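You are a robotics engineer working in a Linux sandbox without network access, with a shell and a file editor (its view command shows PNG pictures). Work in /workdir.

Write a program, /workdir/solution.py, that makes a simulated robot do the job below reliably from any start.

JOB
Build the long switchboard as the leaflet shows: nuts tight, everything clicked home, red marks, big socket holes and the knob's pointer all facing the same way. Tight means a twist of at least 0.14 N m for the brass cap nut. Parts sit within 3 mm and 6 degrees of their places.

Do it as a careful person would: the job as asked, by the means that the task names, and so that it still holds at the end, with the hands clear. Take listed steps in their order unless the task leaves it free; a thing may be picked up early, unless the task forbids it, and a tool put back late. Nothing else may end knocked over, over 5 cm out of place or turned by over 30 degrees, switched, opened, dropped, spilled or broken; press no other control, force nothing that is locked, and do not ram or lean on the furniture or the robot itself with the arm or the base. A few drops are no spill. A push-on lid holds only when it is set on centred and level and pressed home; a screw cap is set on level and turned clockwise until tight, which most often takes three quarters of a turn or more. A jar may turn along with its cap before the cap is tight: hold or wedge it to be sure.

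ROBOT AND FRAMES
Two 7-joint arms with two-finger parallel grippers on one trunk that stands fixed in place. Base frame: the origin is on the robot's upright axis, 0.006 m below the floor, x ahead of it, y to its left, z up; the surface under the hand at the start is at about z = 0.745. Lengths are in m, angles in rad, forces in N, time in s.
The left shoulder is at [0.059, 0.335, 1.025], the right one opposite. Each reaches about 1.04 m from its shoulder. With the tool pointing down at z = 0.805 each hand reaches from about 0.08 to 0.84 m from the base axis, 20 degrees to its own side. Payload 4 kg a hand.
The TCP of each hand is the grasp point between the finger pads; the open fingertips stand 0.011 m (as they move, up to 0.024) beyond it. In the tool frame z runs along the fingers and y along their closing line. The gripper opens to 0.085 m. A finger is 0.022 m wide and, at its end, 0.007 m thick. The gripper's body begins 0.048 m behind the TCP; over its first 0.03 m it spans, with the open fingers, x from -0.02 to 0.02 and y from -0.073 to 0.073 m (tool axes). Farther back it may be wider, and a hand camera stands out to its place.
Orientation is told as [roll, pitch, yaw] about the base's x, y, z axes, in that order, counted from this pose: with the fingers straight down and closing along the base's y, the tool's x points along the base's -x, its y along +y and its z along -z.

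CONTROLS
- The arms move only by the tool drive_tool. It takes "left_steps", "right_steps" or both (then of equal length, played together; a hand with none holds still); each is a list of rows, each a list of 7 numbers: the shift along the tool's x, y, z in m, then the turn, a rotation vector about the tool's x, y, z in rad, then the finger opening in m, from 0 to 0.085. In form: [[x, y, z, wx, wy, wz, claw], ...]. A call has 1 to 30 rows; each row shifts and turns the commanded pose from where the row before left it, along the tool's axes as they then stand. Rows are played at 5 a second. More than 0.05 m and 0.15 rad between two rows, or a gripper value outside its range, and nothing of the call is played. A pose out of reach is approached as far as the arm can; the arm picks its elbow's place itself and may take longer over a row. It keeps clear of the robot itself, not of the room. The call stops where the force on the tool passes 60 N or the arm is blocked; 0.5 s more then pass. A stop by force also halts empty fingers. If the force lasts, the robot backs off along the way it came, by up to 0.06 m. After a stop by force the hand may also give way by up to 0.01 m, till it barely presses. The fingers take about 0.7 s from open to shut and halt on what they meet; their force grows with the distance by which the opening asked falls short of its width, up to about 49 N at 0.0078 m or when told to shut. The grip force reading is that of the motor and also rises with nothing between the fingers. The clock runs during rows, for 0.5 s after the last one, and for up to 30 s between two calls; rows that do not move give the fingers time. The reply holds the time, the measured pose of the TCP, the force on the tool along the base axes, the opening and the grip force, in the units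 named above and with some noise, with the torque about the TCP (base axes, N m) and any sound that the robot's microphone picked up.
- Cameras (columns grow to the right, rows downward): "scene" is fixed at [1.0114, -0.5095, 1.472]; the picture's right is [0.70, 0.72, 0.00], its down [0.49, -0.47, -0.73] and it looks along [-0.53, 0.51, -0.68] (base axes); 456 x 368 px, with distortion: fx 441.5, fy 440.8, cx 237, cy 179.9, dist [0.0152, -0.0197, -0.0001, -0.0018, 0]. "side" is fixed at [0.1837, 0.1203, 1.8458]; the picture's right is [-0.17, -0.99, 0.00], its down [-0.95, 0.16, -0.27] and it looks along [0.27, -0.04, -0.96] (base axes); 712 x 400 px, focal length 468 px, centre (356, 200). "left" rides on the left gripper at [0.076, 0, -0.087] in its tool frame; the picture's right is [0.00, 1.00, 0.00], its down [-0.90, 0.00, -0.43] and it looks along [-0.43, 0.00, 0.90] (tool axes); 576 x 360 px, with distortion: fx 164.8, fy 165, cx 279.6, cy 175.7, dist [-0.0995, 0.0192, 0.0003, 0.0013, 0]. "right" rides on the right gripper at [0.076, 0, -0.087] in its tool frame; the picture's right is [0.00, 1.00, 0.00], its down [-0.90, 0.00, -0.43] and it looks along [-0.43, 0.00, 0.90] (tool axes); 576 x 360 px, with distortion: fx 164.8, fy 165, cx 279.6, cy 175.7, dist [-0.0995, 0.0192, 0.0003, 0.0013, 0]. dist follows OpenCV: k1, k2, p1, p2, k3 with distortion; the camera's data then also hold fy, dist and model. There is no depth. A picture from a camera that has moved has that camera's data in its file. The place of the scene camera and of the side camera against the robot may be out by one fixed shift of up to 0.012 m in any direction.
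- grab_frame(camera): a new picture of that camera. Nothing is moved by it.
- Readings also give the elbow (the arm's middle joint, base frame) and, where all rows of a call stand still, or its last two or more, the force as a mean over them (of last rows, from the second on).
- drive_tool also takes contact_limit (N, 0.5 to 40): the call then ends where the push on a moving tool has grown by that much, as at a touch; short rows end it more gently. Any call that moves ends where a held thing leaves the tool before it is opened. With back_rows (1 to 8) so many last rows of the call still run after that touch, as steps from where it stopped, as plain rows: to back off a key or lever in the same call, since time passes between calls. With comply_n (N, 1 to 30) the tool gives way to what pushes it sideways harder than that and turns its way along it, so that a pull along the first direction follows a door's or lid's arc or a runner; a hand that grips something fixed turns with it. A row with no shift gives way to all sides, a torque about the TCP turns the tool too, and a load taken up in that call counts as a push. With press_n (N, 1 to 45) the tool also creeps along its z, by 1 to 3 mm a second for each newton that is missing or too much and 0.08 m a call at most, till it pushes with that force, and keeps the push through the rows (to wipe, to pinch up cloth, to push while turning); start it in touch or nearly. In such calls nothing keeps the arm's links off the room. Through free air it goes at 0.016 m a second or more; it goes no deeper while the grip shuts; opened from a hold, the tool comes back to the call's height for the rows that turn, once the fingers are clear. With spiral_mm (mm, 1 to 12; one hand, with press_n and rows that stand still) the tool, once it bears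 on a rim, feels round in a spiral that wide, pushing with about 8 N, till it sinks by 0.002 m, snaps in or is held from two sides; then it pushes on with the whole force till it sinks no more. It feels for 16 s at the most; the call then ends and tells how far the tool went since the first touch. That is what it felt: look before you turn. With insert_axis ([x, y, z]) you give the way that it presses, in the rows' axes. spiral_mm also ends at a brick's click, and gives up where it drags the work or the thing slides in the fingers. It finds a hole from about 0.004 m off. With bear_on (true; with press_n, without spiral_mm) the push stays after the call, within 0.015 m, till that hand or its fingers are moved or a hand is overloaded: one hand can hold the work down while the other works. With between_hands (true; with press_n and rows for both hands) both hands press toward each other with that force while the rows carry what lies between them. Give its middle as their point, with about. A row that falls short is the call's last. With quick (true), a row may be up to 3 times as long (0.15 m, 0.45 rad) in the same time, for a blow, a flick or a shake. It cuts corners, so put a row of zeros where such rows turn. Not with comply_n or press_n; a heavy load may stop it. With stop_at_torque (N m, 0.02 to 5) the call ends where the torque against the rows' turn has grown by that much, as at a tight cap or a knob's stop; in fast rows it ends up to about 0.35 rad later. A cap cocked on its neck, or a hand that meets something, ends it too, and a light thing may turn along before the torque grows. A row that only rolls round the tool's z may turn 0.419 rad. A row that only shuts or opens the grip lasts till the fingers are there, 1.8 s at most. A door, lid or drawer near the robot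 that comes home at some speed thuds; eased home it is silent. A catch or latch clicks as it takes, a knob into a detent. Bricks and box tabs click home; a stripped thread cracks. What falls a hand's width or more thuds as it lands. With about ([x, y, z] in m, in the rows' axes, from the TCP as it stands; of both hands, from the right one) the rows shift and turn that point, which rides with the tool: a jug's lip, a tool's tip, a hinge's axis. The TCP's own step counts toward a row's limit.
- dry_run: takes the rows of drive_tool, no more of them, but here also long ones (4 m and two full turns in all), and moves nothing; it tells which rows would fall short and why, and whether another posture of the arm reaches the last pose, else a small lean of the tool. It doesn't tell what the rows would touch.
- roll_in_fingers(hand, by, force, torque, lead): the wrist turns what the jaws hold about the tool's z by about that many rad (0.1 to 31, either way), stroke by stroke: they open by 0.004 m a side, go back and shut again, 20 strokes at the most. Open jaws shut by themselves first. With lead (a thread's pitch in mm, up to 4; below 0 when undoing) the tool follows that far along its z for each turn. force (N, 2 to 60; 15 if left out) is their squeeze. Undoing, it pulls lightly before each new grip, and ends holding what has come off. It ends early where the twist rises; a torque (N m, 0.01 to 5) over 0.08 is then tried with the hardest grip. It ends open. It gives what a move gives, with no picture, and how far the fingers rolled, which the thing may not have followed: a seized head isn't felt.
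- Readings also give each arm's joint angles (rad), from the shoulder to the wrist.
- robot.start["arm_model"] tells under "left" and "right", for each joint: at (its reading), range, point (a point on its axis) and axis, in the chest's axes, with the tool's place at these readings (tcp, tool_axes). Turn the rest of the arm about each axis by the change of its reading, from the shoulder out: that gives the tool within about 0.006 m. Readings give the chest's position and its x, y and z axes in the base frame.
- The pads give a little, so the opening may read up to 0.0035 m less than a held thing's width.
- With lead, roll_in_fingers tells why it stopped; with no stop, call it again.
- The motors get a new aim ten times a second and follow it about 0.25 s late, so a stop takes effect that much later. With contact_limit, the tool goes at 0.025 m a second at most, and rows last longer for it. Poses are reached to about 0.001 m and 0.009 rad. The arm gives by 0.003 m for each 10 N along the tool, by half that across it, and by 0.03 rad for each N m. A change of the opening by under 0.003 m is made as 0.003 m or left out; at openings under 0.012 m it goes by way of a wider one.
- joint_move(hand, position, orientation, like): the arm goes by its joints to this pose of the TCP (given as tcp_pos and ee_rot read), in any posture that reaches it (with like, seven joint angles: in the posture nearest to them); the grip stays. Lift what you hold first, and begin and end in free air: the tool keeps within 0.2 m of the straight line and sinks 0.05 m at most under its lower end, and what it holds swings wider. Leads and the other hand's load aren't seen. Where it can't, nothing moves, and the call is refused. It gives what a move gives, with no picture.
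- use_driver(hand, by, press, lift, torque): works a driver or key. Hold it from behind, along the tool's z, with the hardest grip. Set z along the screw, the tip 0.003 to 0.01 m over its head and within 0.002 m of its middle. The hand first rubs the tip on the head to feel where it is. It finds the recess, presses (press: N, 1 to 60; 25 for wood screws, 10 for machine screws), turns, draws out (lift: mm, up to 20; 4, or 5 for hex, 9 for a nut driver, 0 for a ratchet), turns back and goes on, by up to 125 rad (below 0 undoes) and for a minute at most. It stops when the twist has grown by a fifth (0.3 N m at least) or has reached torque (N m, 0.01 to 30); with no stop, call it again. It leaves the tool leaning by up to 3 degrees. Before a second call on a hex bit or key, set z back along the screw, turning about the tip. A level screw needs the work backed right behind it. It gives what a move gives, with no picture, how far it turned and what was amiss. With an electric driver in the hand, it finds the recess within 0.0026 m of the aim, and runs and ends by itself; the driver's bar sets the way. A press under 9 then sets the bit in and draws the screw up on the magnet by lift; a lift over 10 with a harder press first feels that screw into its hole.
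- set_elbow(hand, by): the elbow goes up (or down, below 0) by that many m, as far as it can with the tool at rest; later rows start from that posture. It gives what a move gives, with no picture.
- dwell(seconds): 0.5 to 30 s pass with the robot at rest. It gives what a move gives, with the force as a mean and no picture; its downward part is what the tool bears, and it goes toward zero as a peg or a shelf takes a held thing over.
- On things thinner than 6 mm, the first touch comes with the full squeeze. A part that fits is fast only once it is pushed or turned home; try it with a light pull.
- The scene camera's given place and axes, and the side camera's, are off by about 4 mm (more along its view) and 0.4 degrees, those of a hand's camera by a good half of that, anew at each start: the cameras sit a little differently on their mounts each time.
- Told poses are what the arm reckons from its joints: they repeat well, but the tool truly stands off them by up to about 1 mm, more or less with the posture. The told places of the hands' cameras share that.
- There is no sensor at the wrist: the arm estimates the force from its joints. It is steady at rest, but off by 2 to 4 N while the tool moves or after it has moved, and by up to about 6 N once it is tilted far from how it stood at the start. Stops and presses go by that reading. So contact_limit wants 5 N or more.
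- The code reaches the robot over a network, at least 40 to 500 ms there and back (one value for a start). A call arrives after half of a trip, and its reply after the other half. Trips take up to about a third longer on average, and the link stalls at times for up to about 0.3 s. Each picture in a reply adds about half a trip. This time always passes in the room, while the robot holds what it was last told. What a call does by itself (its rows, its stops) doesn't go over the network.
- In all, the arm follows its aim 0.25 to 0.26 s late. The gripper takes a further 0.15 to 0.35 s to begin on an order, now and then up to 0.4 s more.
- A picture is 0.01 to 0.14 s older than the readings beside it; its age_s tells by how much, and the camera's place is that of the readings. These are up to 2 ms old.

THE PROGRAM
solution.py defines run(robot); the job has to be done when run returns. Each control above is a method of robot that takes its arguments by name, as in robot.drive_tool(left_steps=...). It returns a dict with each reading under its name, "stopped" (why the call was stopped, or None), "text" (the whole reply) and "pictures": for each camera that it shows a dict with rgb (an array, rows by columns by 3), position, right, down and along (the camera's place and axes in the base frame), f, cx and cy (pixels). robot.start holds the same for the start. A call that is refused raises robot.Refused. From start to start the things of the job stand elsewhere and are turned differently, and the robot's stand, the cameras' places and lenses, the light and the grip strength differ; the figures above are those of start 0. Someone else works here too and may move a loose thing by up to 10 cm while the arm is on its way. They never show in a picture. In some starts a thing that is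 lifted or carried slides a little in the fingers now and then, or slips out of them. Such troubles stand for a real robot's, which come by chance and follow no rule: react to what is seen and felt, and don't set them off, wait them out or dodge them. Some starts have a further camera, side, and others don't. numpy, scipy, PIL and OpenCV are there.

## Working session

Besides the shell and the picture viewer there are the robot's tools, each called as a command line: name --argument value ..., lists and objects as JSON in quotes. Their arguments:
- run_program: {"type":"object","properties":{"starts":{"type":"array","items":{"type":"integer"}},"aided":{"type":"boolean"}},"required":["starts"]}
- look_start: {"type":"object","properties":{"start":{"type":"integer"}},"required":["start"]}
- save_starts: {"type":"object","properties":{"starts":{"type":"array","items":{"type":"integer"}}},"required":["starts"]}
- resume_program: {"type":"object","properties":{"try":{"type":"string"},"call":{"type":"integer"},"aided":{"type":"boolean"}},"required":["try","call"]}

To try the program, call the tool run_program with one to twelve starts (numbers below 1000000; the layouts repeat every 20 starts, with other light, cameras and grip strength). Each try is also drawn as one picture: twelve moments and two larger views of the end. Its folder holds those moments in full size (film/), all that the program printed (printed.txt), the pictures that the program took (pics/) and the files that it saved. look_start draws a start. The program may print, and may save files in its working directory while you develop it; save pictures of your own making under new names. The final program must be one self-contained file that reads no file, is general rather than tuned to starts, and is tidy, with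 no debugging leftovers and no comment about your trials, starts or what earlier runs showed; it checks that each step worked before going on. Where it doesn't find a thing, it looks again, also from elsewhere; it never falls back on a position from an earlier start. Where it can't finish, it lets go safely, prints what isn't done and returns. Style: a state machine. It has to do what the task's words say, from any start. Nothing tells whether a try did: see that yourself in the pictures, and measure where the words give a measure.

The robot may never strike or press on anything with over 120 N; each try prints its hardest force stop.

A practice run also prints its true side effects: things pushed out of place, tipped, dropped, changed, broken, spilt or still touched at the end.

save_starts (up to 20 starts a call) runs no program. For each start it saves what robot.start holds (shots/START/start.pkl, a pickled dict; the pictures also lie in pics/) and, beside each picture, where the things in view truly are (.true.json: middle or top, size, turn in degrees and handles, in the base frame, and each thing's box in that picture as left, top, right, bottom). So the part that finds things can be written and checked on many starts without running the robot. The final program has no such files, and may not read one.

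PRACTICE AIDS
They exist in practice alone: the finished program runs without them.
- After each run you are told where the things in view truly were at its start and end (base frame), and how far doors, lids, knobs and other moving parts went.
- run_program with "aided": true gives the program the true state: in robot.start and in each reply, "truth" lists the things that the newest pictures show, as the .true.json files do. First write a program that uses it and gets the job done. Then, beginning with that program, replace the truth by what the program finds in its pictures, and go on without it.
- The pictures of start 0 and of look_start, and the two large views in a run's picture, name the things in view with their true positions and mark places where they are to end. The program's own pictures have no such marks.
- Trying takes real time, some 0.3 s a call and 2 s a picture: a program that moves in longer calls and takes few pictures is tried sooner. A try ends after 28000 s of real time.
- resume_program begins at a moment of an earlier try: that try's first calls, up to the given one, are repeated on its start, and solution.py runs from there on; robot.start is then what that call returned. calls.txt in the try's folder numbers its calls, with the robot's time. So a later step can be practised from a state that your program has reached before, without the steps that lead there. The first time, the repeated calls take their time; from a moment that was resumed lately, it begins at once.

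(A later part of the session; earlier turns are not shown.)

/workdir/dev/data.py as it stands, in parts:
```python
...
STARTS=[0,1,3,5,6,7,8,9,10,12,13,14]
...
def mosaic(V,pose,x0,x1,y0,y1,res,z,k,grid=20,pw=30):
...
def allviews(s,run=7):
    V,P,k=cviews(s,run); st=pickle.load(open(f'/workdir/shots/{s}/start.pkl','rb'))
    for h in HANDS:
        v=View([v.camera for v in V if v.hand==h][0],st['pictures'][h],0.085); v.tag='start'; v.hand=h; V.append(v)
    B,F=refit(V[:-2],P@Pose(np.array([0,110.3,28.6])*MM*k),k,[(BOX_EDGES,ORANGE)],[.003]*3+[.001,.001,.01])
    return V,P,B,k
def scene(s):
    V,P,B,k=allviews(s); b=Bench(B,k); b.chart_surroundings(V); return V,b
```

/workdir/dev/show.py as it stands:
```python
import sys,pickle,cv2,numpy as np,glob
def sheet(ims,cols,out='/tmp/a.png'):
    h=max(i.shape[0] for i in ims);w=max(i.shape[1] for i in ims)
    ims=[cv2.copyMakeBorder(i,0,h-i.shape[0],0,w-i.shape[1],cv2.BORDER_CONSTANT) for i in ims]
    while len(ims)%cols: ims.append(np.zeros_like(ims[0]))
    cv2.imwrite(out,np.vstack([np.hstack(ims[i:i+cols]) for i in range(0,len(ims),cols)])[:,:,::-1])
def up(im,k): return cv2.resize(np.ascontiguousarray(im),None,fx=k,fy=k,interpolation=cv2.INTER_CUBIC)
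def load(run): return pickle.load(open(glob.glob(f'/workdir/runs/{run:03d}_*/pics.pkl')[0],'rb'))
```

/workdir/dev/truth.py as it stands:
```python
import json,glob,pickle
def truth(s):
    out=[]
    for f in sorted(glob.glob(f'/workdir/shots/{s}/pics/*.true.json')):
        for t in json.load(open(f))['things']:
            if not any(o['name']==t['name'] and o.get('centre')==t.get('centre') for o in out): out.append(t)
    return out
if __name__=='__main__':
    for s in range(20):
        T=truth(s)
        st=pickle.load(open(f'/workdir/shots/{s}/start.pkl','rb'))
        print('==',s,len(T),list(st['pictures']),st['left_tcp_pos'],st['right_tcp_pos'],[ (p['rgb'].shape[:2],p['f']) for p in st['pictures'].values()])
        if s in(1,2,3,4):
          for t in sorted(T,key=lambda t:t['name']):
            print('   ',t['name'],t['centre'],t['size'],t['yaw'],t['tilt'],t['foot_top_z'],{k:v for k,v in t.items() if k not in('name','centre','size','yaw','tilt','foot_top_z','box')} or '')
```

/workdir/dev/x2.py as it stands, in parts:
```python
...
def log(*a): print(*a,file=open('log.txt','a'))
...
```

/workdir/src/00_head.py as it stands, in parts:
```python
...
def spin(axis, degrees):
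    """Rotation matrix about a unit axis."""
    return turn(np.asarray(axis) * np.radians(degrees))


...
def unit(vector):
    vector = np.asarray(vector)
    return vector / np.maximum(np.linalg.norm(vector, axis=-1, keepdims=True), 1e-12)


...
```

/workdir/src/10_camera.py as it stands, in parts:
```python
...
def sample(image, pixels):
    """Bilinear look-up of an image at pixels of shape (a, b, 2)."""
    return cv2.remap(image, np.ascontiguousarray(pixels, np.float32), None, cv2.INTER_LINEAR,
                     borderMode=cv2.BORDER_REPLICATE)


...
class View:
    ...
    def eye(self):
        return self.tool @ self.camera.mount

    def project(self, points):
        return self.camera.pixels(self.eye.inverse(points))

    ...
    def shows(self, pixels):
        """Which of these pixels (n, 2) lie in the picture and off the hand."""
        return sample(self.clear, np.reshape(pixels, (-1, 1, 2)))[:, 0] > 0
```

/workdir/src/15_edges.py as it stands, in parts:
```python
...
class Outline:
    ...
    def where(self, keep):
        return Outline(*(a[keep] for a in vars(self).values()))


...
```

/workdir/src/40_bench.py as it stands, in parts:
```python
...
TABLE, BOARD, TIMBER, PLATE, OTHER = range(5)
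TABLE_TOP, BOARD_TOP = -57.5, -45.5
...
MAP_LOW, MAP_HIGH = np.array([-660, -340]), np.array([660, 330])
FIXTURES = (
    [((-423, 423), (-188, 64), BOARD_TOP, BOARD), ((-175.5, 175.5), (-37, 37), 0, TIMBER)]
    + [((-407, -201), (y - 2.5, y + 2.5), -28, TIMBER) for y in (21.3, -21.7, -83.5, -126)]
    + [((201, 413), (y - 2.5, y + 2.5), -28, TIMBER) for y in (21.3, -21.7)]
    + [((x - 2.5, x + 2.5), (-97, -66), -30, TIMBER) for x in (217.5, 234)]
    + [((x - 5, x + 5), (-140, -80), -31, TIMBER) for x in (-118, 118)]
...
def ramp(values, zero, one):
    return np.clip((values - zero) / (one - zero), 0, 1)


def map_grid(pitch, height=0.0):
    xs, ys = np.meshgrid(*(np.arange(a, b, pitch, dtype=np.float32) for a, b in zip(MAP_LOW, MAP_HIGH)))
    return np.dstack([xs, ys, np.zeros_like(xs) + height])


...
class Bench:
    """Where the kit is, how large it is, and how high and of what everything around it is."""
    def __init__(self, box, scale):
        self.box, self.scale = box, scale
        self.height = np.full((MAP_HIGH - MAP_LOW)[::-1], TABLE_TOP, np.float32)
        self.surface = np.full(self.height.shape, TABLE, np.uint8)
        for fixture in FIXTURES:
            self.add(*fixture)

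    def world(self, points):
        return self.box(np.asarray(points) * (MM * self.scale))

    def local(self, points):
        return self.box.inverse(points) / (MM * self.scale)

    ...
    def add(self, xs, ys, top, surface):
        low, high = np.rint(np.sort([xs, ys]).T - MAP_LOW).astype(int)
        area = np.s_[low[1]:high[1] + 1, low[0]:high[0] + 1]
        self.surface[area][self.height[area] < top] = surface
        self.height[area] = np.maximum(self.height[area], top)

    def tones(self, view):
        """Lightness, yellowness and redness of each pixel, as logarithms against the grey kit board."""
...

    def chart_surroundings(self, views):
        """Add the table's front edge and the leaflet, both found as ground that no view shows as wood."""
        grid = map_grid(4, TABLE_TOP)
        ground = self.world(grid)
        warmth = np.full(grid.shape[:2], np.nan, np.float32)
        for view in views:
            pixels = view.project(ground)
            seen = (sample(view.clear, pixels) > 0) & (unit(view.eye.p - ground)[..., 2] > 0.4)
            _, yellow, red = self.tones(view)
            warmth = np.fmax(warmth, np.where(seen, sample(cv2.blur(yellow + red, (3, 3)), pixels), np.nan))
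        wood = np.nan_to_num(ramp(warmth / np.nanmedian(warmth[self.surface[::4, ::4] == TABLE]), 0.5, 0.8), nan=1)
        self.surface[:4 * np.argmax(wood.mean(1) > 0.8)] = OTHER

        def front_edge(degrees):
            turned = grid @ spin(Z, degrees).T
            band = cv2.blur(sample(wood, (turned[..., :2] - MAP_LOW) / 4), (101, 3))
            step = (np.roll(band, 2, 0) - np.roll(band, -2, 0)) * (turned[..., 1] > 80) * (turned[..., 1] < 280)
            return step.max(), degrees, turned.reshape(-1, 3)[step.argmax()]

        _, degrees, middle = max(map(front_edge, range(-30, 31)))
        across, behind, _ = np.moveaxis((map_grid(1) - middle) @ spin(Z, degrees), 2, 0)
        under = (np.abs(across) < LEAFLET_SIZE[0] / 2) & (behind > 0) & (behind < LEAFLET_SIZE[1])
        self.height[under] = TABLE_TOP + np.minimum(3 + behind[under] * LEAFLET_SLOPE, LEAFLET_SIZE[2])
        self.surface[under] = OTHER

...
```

View /tmp/a.png

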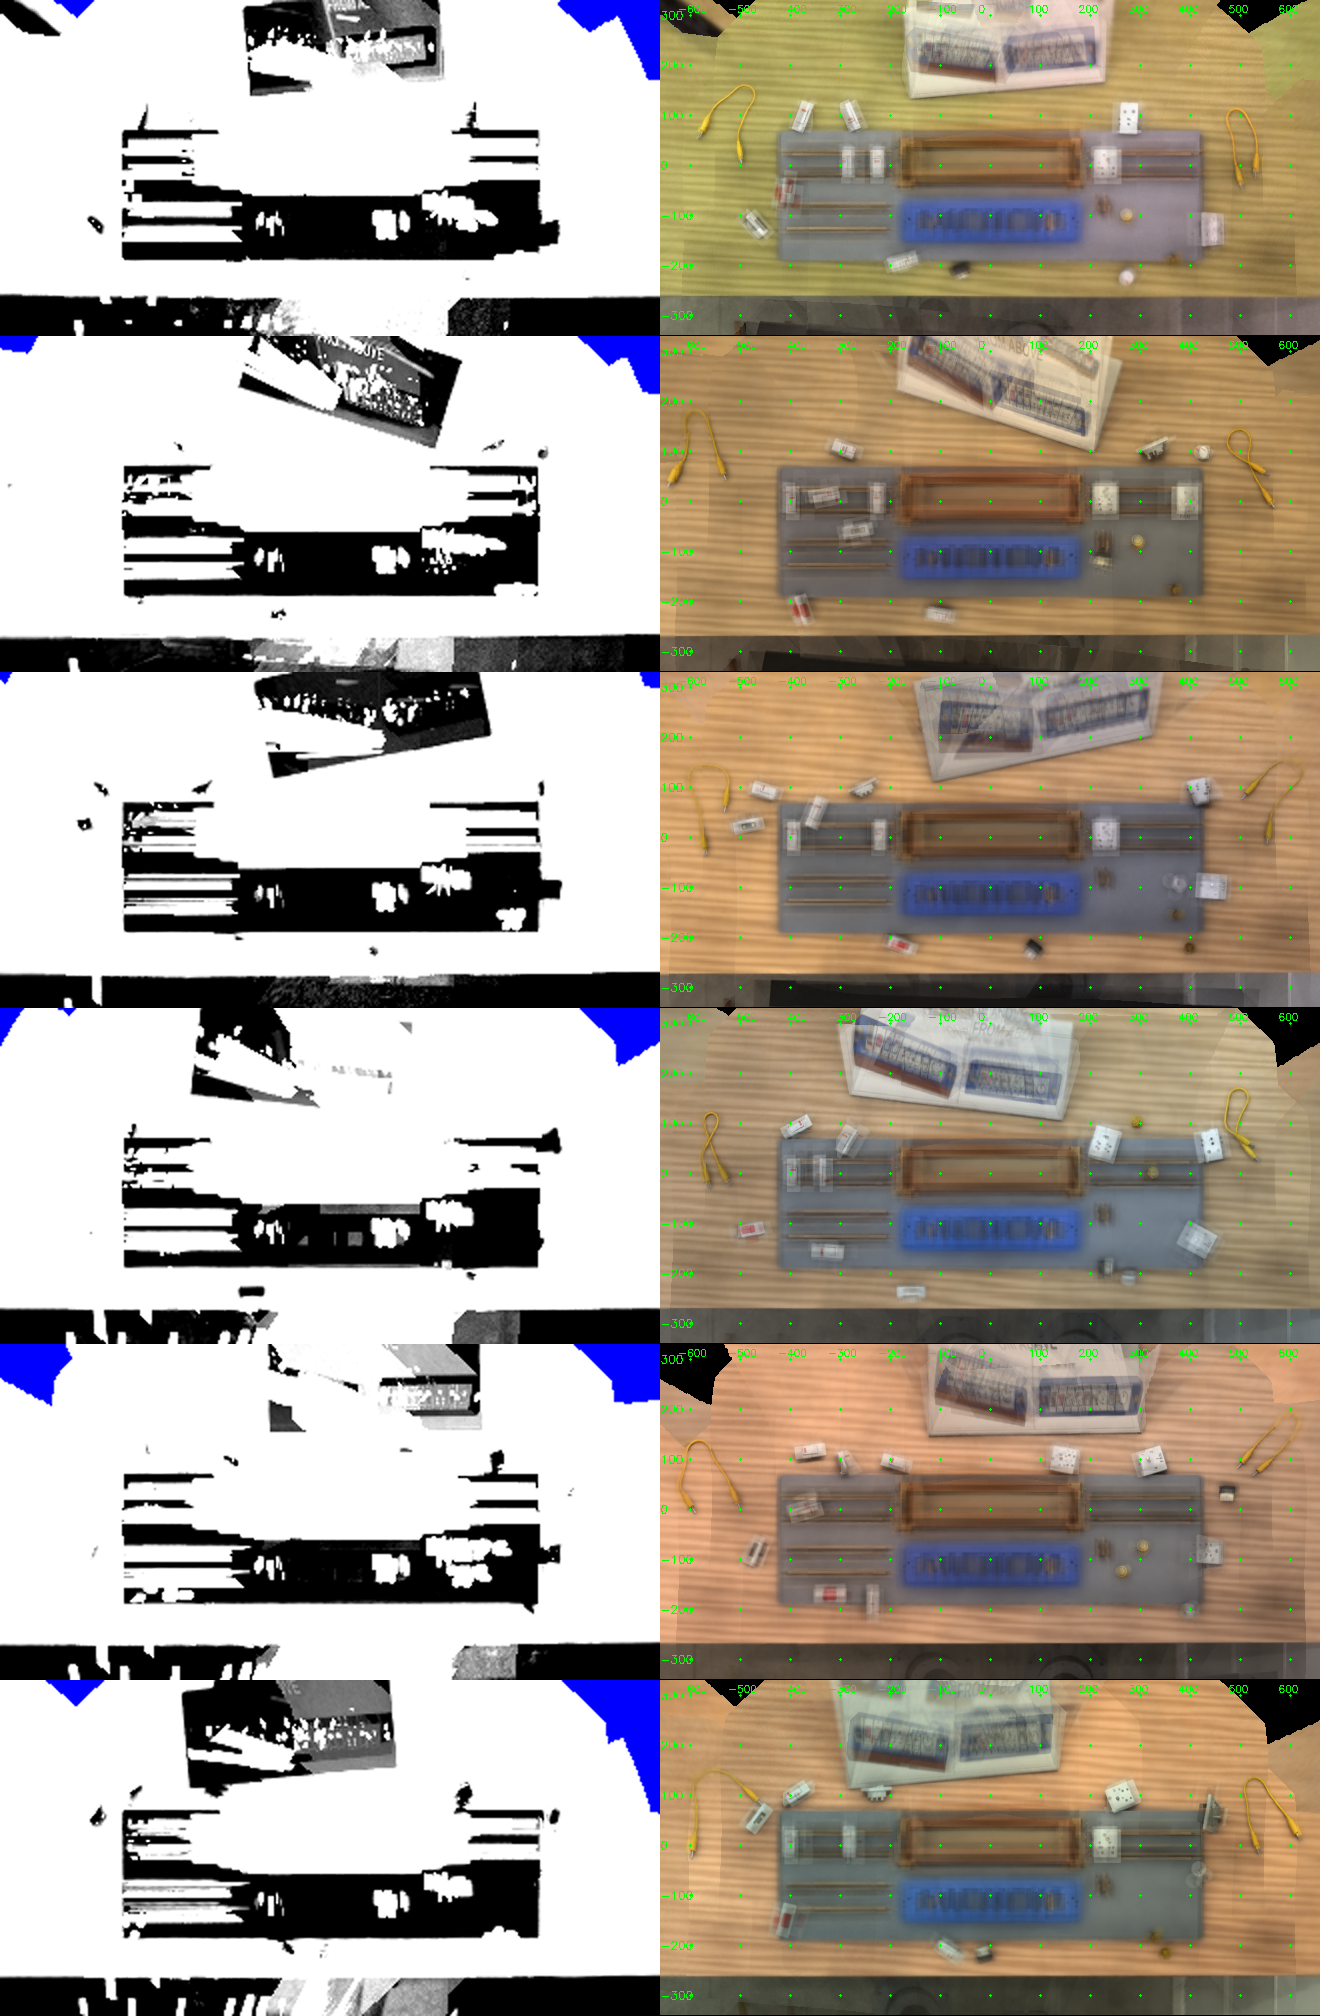

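```bash
cd /workdir/dev; python - <<'E'
from data import *
for s in (5,6):
    V,P,B,k=allviews(s); self=Bench(B,k)
    for view in V:
        logs = np.log(view.rgb.astype(np.float32) + 8)
        spots = map_grid(6, BOARD_TOP)[self.surface[::6, ::6] == BOARD]
        pixels = view.project(self.world(spots))
        pixels = pixels[view.shows(pixels)]
        g=np.median(sample(logs, pixels[:, None])[:, 0], 0)
        print(s,view.hand,view.tag,len(pixels),'%.2f'%g[1],g[[0,2]]-g[1],view.rgb.mean((0,1)),self.local(view.eye.p).round())
E
```

```text
5 left high 3995 4.71 [-0.05  0.11] [98.69 91.27 84.23] [-260.  -57.  272.]
5 right high 3884 4.82 [-0.09  0.14] [106.65 106.18 101.54] [262. -59. 270.]
5 left scan 353 4.78 [-0.04  0.05] [111.41  97.81  81.97] [-553. -128.  136.]
5 right scan 1356 4.58 [-0.21  0.24] [87.42 87.28 88.71] [  32. -130.  135.]
5 left scan 725 4.73 [-0.05  0.05] [118.67 103.15  85.24] [-487.   22.  135.]
5 right scan 1182 4.60 [-0.23  0.32] [110.03 111.66 112.19] [ 97.  16. 134.]
5 left scan 1149 4.75 [-0.06  0.03] [105.92  96.63  86.48] [-424. -128.  136.]
5 right scan 1429 4.71 [-0.19  0.2 ] [96.41 96.98 97.14] [ 160. -130.  135.]
5 left scan 1465 4.67 [-0.04  0.02] [116.11 105.82  94.44] [-358.   18.  136.]
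5 right scan 1360 4.75 [-0.05  0.16] [117.59 116.01 108.85] [228.  13. 134.]
5 left scan 1593 4.71 [-0.06  0.07] [95.52 90.45 85.97] [-291. -127.  136.]
5 right scan 1651 4.76 [-0.09  0.11] [91.55 92.16 89.07] [ 295. -131.  135.]
5 left scan 1347 4.63 [-0.    0.09] [113.2  107.36 102.35] [-226.   17.  137.]
5 right scan 1546 4.79 [-0.09  0.08] [115.86 112.32 101.46] [357.  14. 135.]
5 left scan 1396 4.63 [-0.18  0.14] [88.99 84.36 82.44] [-162. -127.  134.]
5 right scan 1213 4.93 [-0.1   0.06] [103.21 100.23  90.04] [ 425. -131.  135.]
5 left scan 1185 4.47 [-0.23  0.29] [98.58 94.46 92.84] [-96.  17. 136.]
5 right scan 766 4.90 [-0.09  0.08] [125.35 117.65  99.61] [489.  13. 134.]
5 left scan 1352 4.52 [-0.21  0.17] [81.47 76.2  74.62] [ -32. -128.  136.]
5 right scan 384 5.05 [-0.1   0.08] [121.43 115.62 100.85] [ 554. -132.  136.]
5 left cal 1410 4.58 [-0.22  0.15] [98.58 94.28 92.66] [-102.  -88.  167.]
5 left cal 3518 4.75 [-0.03  0.14] [109.92 103.82  99.3 ] [-105.  -25.  168.]
5 left cal 1538 4.64 [-0.21  0.17] [104.2   99.83  98.48] [ 62. -90. 166.]
5 right cal 1429 4.54 [-0.23  0.2 ] [94.55 95.31 95.19] [105. -89. 167.]
5 right cal 3485 4.74 [-0.05  0.19] [106.52 106.19 104.49] [106. -27. 167.]
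5 right cal 1564 4.60 [-0.2   0.24] [ 99.03  99.72 100.25] [-63. -89. 165.]
5 left start 4644 4.81 [-0.06  0.08] [102.77  96.48  89.57] [-141. -240.  389.]
5 right start 4792 4.81 [-0.09  0.12] [104.82 104.58  99.47] [ 241. -229.  390.]
6 left high 3800 4.78 [0.1  0.02] [118.11  94.57  80.08] [-259.  -57.  261.]
6 right high 3931 4.70 [0.03 0.05] [105.44  90.69  81.5 ] [259. -60. 267.]
6 left scan 482 4.79 [ 0.1  -0.04] [135.89 103.31  79.77] [-546. -128.  127.]
6 right scan 1318 4.46 [-0.04  0.23] [88.32 74.57 68.87] [  30. -130.  134.]
6 left scan 894 4.66 [ 0.12 -0.05] [136.54 103.07  79.84] [-480.   16.  128.]
6 right scan 1148 4.45 [-0.   0.3] [107.44  94.74  89.7 ] [ 94.  14. 134.]
6 left scan 1296 4.66 [ 0.1  -0.05] [112.84  87.97  71.09] [-418. -129.  128.]
6 right scan 1377 4.56 [-0.06  0.16] [91.79 80.29 75.26] [ 160. -132.  132.]
6 left scan 1545 4.64 [ 0.11 -0.07] [136.15 106.1   85.99] [-353.   16.  126.]
6 right scan 1338 4.61 [0.06 0.08] [107.5   95.68  88.8 ] [225.  13. 133.]
6 left scan 1678 4.60 [0.1  0.02] [97.44 78.79 67.77] [-288. -130.  128.]
6 right scan 1610 4.72 [0.03 0.03] [92.75 82.68 76.44] [ 289. -132.  133.]
6 left scan 1369 4.50 [0.16 0.01] [118.34  93.32  78.01] [-222.   15.  127.]
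6 right scan 1533 4.69 [ 0.03 -0.01] [114.42  98.75  87.68] [354.  13. 132.]
6 left scan 1490 4.49 [-0.01  0.14] [93.74 75.98 67.68] [-158. -129.  127.]
6 right scan 1206 4.77 [ 0.03 -0.01] [99.77 85.36 75.08] [ 418. -134.  132.]
6 left scan 1236 4.32 [0.02 0.28] [107.09  86.55  77.15] [-94.  12. 127.]
6 right scan 752 4.67 [ 0.03 -0.01] [118.46  96.22  79.61] [482.   9. 133.]
6 left scan 1443 4.39 [0.02 0.19] [83.86 67.13 60.4 ] [ -30. -130.  127.]
6 right scan 372 4.73 [0.03 0.01] [100.92  82.75  69.39] [ 547. -132.  133.]
6 left cal 1470 4.40 [0.   0.18] [100.95  81.63  72.3 ] [-101.  -91.  158.]
6 left cal 3503 4.57 [0.11 0.06] [102.72  83.53  73.89] [-103.  -28.  159.]
6 left cal 1685 4.41 [0.02 0.12] [92.37 75.15 66.92] [ 61. -89. 157.]
6 right cal 1372 4.44 [-0.08  0.17] [94.26 82.74 77.53] [102. -90. 164.]
6 right cal 3437 4.63 [0.04 0.09] [98.77 85.89 78.  ] [105. -29. 164.]
6 right cal 1522 4.44 [-0.07  0.18] [97.72 84.78 78.82] [-61. -89. 164.]
6 left start 4819 4.78 [0.11 0.02] [123.38  98.76  83.25] [-247. -197.  337.]
6 right start 4751 4.72 [0.05 0.05] [108.55  93.68  84.18] [ 170. -201.  362.]
```

```bash
cd /workdir; python - <<'E'
p='src/40_bench.py'; s=open(p).read()
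a=s.index('    def chart_surroundings'); b=s.index('        _, degrees, middle')
s=s[:a]+'''    def chart_surroundings(self, views):
        """Add the table's front edge and the leaflet, both found where the warm tone of the wood ends."""
        grid = map_grid(4, TABLE_TOP)
        ground = self.world(grid)
        total, weights = 0, 1e-9
        for view in views:
            pixels = view.project(ground)
            weight = sample(view.clear, pixels) * unit(view.eye.p - ground)[..., 2] ** 4
            _, yellow, red = self.tones(view)
            total, weights = total + weight * sample(yellow + red, pixels), weights + weight
        warmth = total / weights
        usual = np.median(warmth[(self.surface[::4, ::4] == TABLE) & (weights > 0.1)])
        wood = np.where(weights > 0.01, ramp(warmth / usual, 0.3, 0.9), 1)
        self.surface[:4 * np.argmax(wood.mean(1) > 0.8)] = OTHER

        def front_edge(degrees):
            turned = grid @ spin(Z, degrees).T
            band = cv2.blur(sample(wood, (turned[..., :2] - MAP_LOW) / 4), (107, 3))
            step = (np.roll(band, 2, 0) - np.roll(band, -2, 0)) * (np.abs(turned[..., :2] - [0, 180]) < [350, 100]).all(2)
            return step.max(), degrees, turned.reshape(-1, 3)[step.argmax()]

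'''+s[b:]
s=s.replace('''        for fixture in FIXTURES:
            self.add(*fixture)
''','''        for fixture in FIXTURES:
            self.add(*fixture)
        self.add((-177, 177), (-148, -72), -28, PLATE)
''')
open(p,'w').write(s)
E
cd dev; python - <<'E'
from data import *
ims=[]
for s in STARTS:
    V,b=scene(s)
    im=mosaic(V,b.box,-660,660,-340,330,2.5,TABLE_TOP,b.scale,grid=1000,pw=6)
    m=cv2.resize((b.surface==OTHER).astype(np.uint8)[::-1],im.shape[1::-1],interpolation=cv2.INTER_NEAREST)
    im[m!=cv2.erode(m,np.ones((3,3)))]=(255,0,0)
    ims.append(im)
sheet(ims,3)
E
```

```text
(no output)
```

View /tmp/a.png

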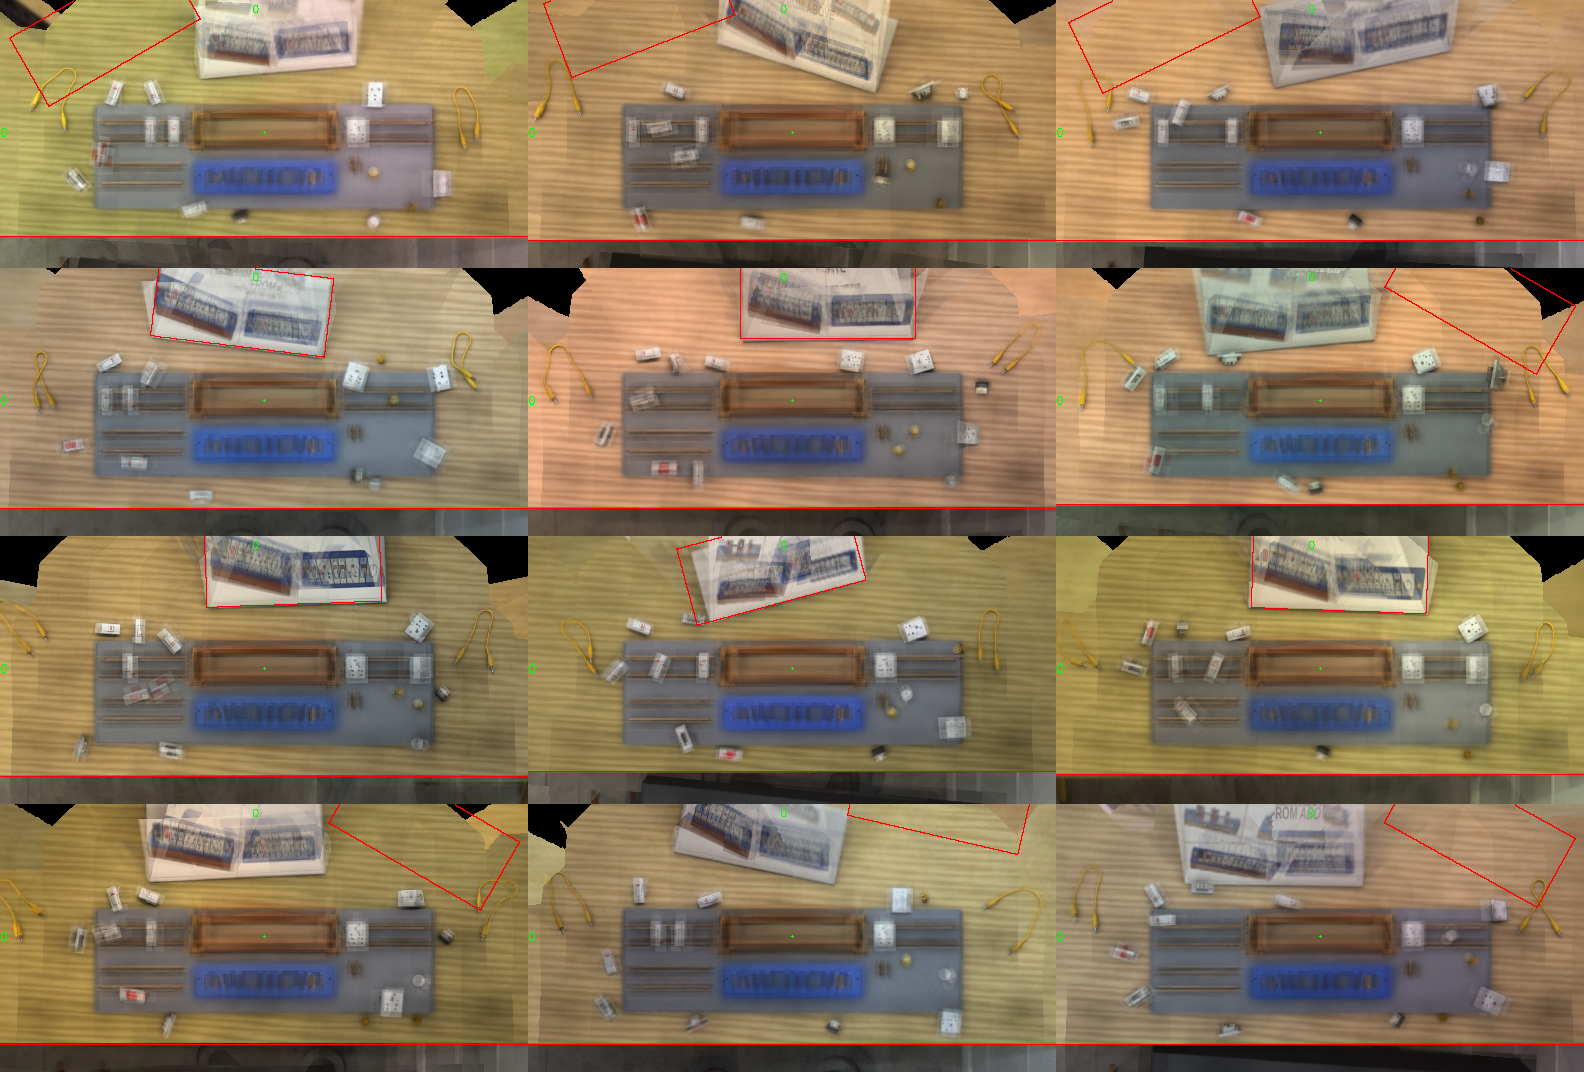

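```bash
cd /workdir; python - <<'E'
p='src/40_bench.py'; s=open(p).read()
s=s.replace("step = (np.roll(band, 2, 0) - np.roll(band, -2, 0)) * (np","step = -np.gradient(band, axis=0) * (np")
open(p,'w').write(s)
E
cd dev; python - <<'E'
from data import *
ims=[]
for s in STARTS:
    V,b=scene(s)
    im=mosaic(V,b.box,-660,660,0,330,3,TABLE_TOP,b.scale,grid=1000,pw=6)
    m=cv2.resize((b.surface==OTHER).astype(np.uint8)[:340:-1],im.shape[1::-1],interpolation=cv2.INTER_NEAREST)
    im[m!=cv2.erode(m,np.ones((3,3)))]=(255,0,0)
    ims.append(im)
sheet(ims,3)
E
```

```text
(no output)
```

View /tmp/a.png

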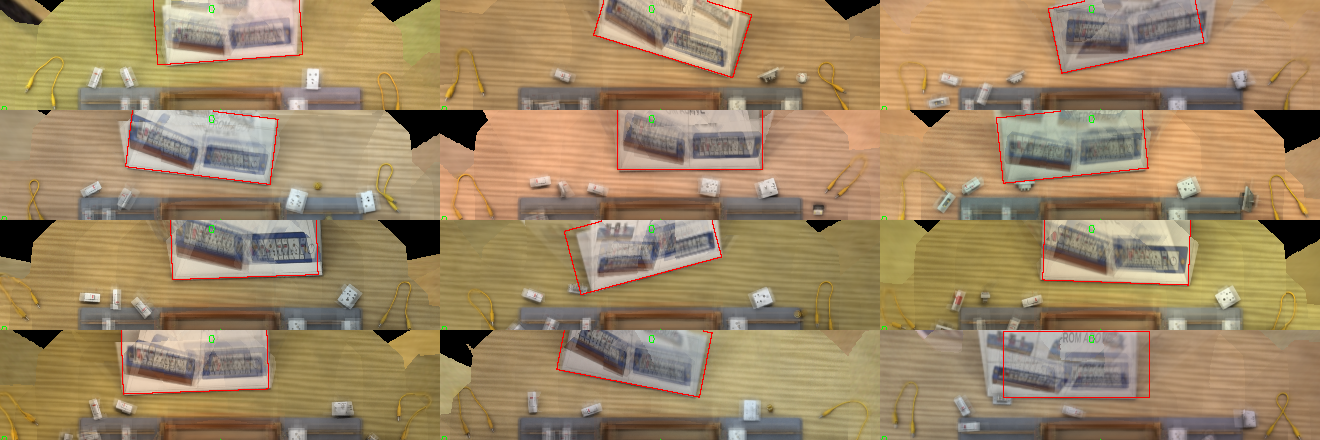

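```bash
cd /workdir; python - <<'E'
p='src/40_bench.py'; s=open(p).read()
s=s.replace("""            step = -np.gradient(band, axis=0) * (np.abs(turned[..., :2] - [0, 180]) < [350, 100]).all(2)
""","""            step = ndimage.correlate1d(1 - band, [-0.3, -0.3, 0, 0.5, 0.5], axis=0)
            step *= (np.abs(turned[..., :2] - [0, 180]) < [350, 100]).all(2)
""")
open(p,'w').write(s)
E
cd dev; python - <<'E'
from data import *
ims=[]
for s in STARTS:
    V,b=scene(s)
    im=mosaic(V,b.box,-660,660,0,330,3,TABLE_TOP,b.scale,grid=1000,pw=6)
    m=cv2.resize((b.surface==OTHER).astype(np.uint8)[:340:-1],im.shape[1::-1],interpolation=cv2.INTER_NEAREST)
    im[m!=cv2.erode(m,np.ones((3,3)))]=(255,0,0)
    ims.append(im)
sheet(ims,3)
print(V[3].truth[0]); print({t['name'] for t in truth(0)})
for t in truth(5): print(t)
E
```

```text
{'name': 'long cover plate', 'centre': [0.357, 0.071, 0.763], 'size': [0.341, 0.074, 0.003], 'yaw': -86.0, 'tilt': 0, 'foot_top_z': [0.762, 0.764]}
{'clip-in socket', 'long cover plate', 'long varnished back box', 'clip-in switch', 'brass cap nut', 'fan speed module', 'fuse carrier', 'fuse holder', 'pilot lamp module', 'fan speed knob'}
{'name': 'long cover plate', 'centre': [0.465, 0.073, 0.775], 'size': [0.338, 0.073, 0.003], 'yaw': -89.0, 'tilt': 0, 'foot_top_z': [0.773, 0.776], 'box': [164, 138, 295, 168]}
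{'name': 'brass cap nut', 'centre': [0.671, -0.202, 0.755], 'size': [0.018, 0.018, 0.013], 'yaw': -59.0, 'tilt': 0, 'foot_top_z': [0.749, 0.762], 'box': [156, 209, 163, 215]}
{'name': 'brass cap nut', 'centre': [0.574, -0.231, 0.767], 'size': [0.018, 0.018, 0.013], 'yaw': 4.0, 'tilt': 0, 'foot_top_z': [0.76, 0.773], 'box': [135, 186, 143, 192]}
{'name': 'clip-in socket', 'centre': [0.623, -0.143, 0.771], 'size': [0.042, 0.053, 0.02], 'yaw': -105.0, 'tilt': 3, 'foot_top_z': [0.759, 0.782], 'box': [159, 196, 175, 212]}
{'name': 'clip-in socket', 'centre': [0.628, -0.345, 0.759], 'size': [0.042, 0.053, 0.02], 'yaw': 102.0, 'tilt': 0, 'foot_top_z': [0.749, 0.769], 'box': [105, 194, 125, 211]}
{'name': 'clip-in switch', 'centre': [0.563, 0.446, 0.773], 'size': [0.021, 0.053, 0.023], 'yaw': -89.0, 'tilt': 0, 'foot_top_z': [0.762, 0.785], 'box': [361, 179, 372, 196]}
{'name': 'clip-in switch', 'centre': [0.564, 0.395, 0.773], 'size': [0.021, 0.053, 0.023], 'yaw': 91.0, 'tilt': 0, 'foot_top_z': [0.762, 0.785], 'box': [343, 179, 353, 196]}
{'name': 'clip-in switch', 'centre': [0.645, 0.446, 0.76], 'size': [0.021, 0.053, 0.023], 'yaw': -151.0, 'tilt': 0, 'foot_top_z': [0.749, 0.771], 'box': [352, 202, 367, 210]}
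{'name': 'clip-in switch', 'centre': [0.619, 0.348, 0.771], 'size': [0.021, 0.053, 0.023], 'yaw': -119.0, 'tilt': 0, 'foot_top_z': [0.76, 0.783], 'box': [321, 195, 337, 211]}
{'name': 'clip-in switch', 'centre': [0.42, 0.379, 0.771], 'size': [0.021, 0.053, 0.023], 'yaw': -3.0, 'tilt': 0, 'foot_top_z': [0.76, 0.783], 'box': [340, 131, 362, 141]}
{'name': 'fuse holder', 'centre': [0.343, 0.222, 0.759], 'size': [0.021, 0.053, 0.02], 'yaw': 2.0, 'tilt': 180, 'foot_top_z': [0.749, 0.769], 'box': [276, 96, 299, 106]}
{'name': 'pilot lamp module', 'centre': [0.452, 0.53, 0.76], 'size': [0.021, 0.053, 0.023], 'yaw': 11.0, 'tilt': 0, 'foot_top_z': [0.749, 0.771], 'box': [392, 142, 413, 154]}
{'name': 'fan speed module', 'centre': [0.452, -0.324, 0.776], 'size': [0.042, 0.053, 0.032], 'yaw': -27.0, 'tilt': 0, 'foot_top_z': [0.76, 0.792], 'box': [81, 141, 103, 163]}
{'name': 'fuse carrier', 'centre': [0.398, -0.149, 0.767], 'size': [0.013, 0.03, 0.026], 'yaw': -131.0, 'tilt': 90, 'foot_top_z': [0.76, 0.773], 'box': [136, 123, 151, 136]}
{'name': 'fan speed knob', 'centre': [0.381, -0.193, 0.761], 'size': [0.025, 0.025, 0.015], 'yaw': 83.0, 'tilt': 86, 'foot_top_z': [0.744, 0.778], 'box': [121, 119, 135, 127]}
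{'name': 'switchboard kit board', 'centre': [0.512, 0.074, 0.763], 'size': [0.808, 0.24, 0.028], 'yaw': -89.0, 'tilt': 0, 'foot_top_z': [0.749, 0.777], 'box': [88, 121, 388, 206]}
```

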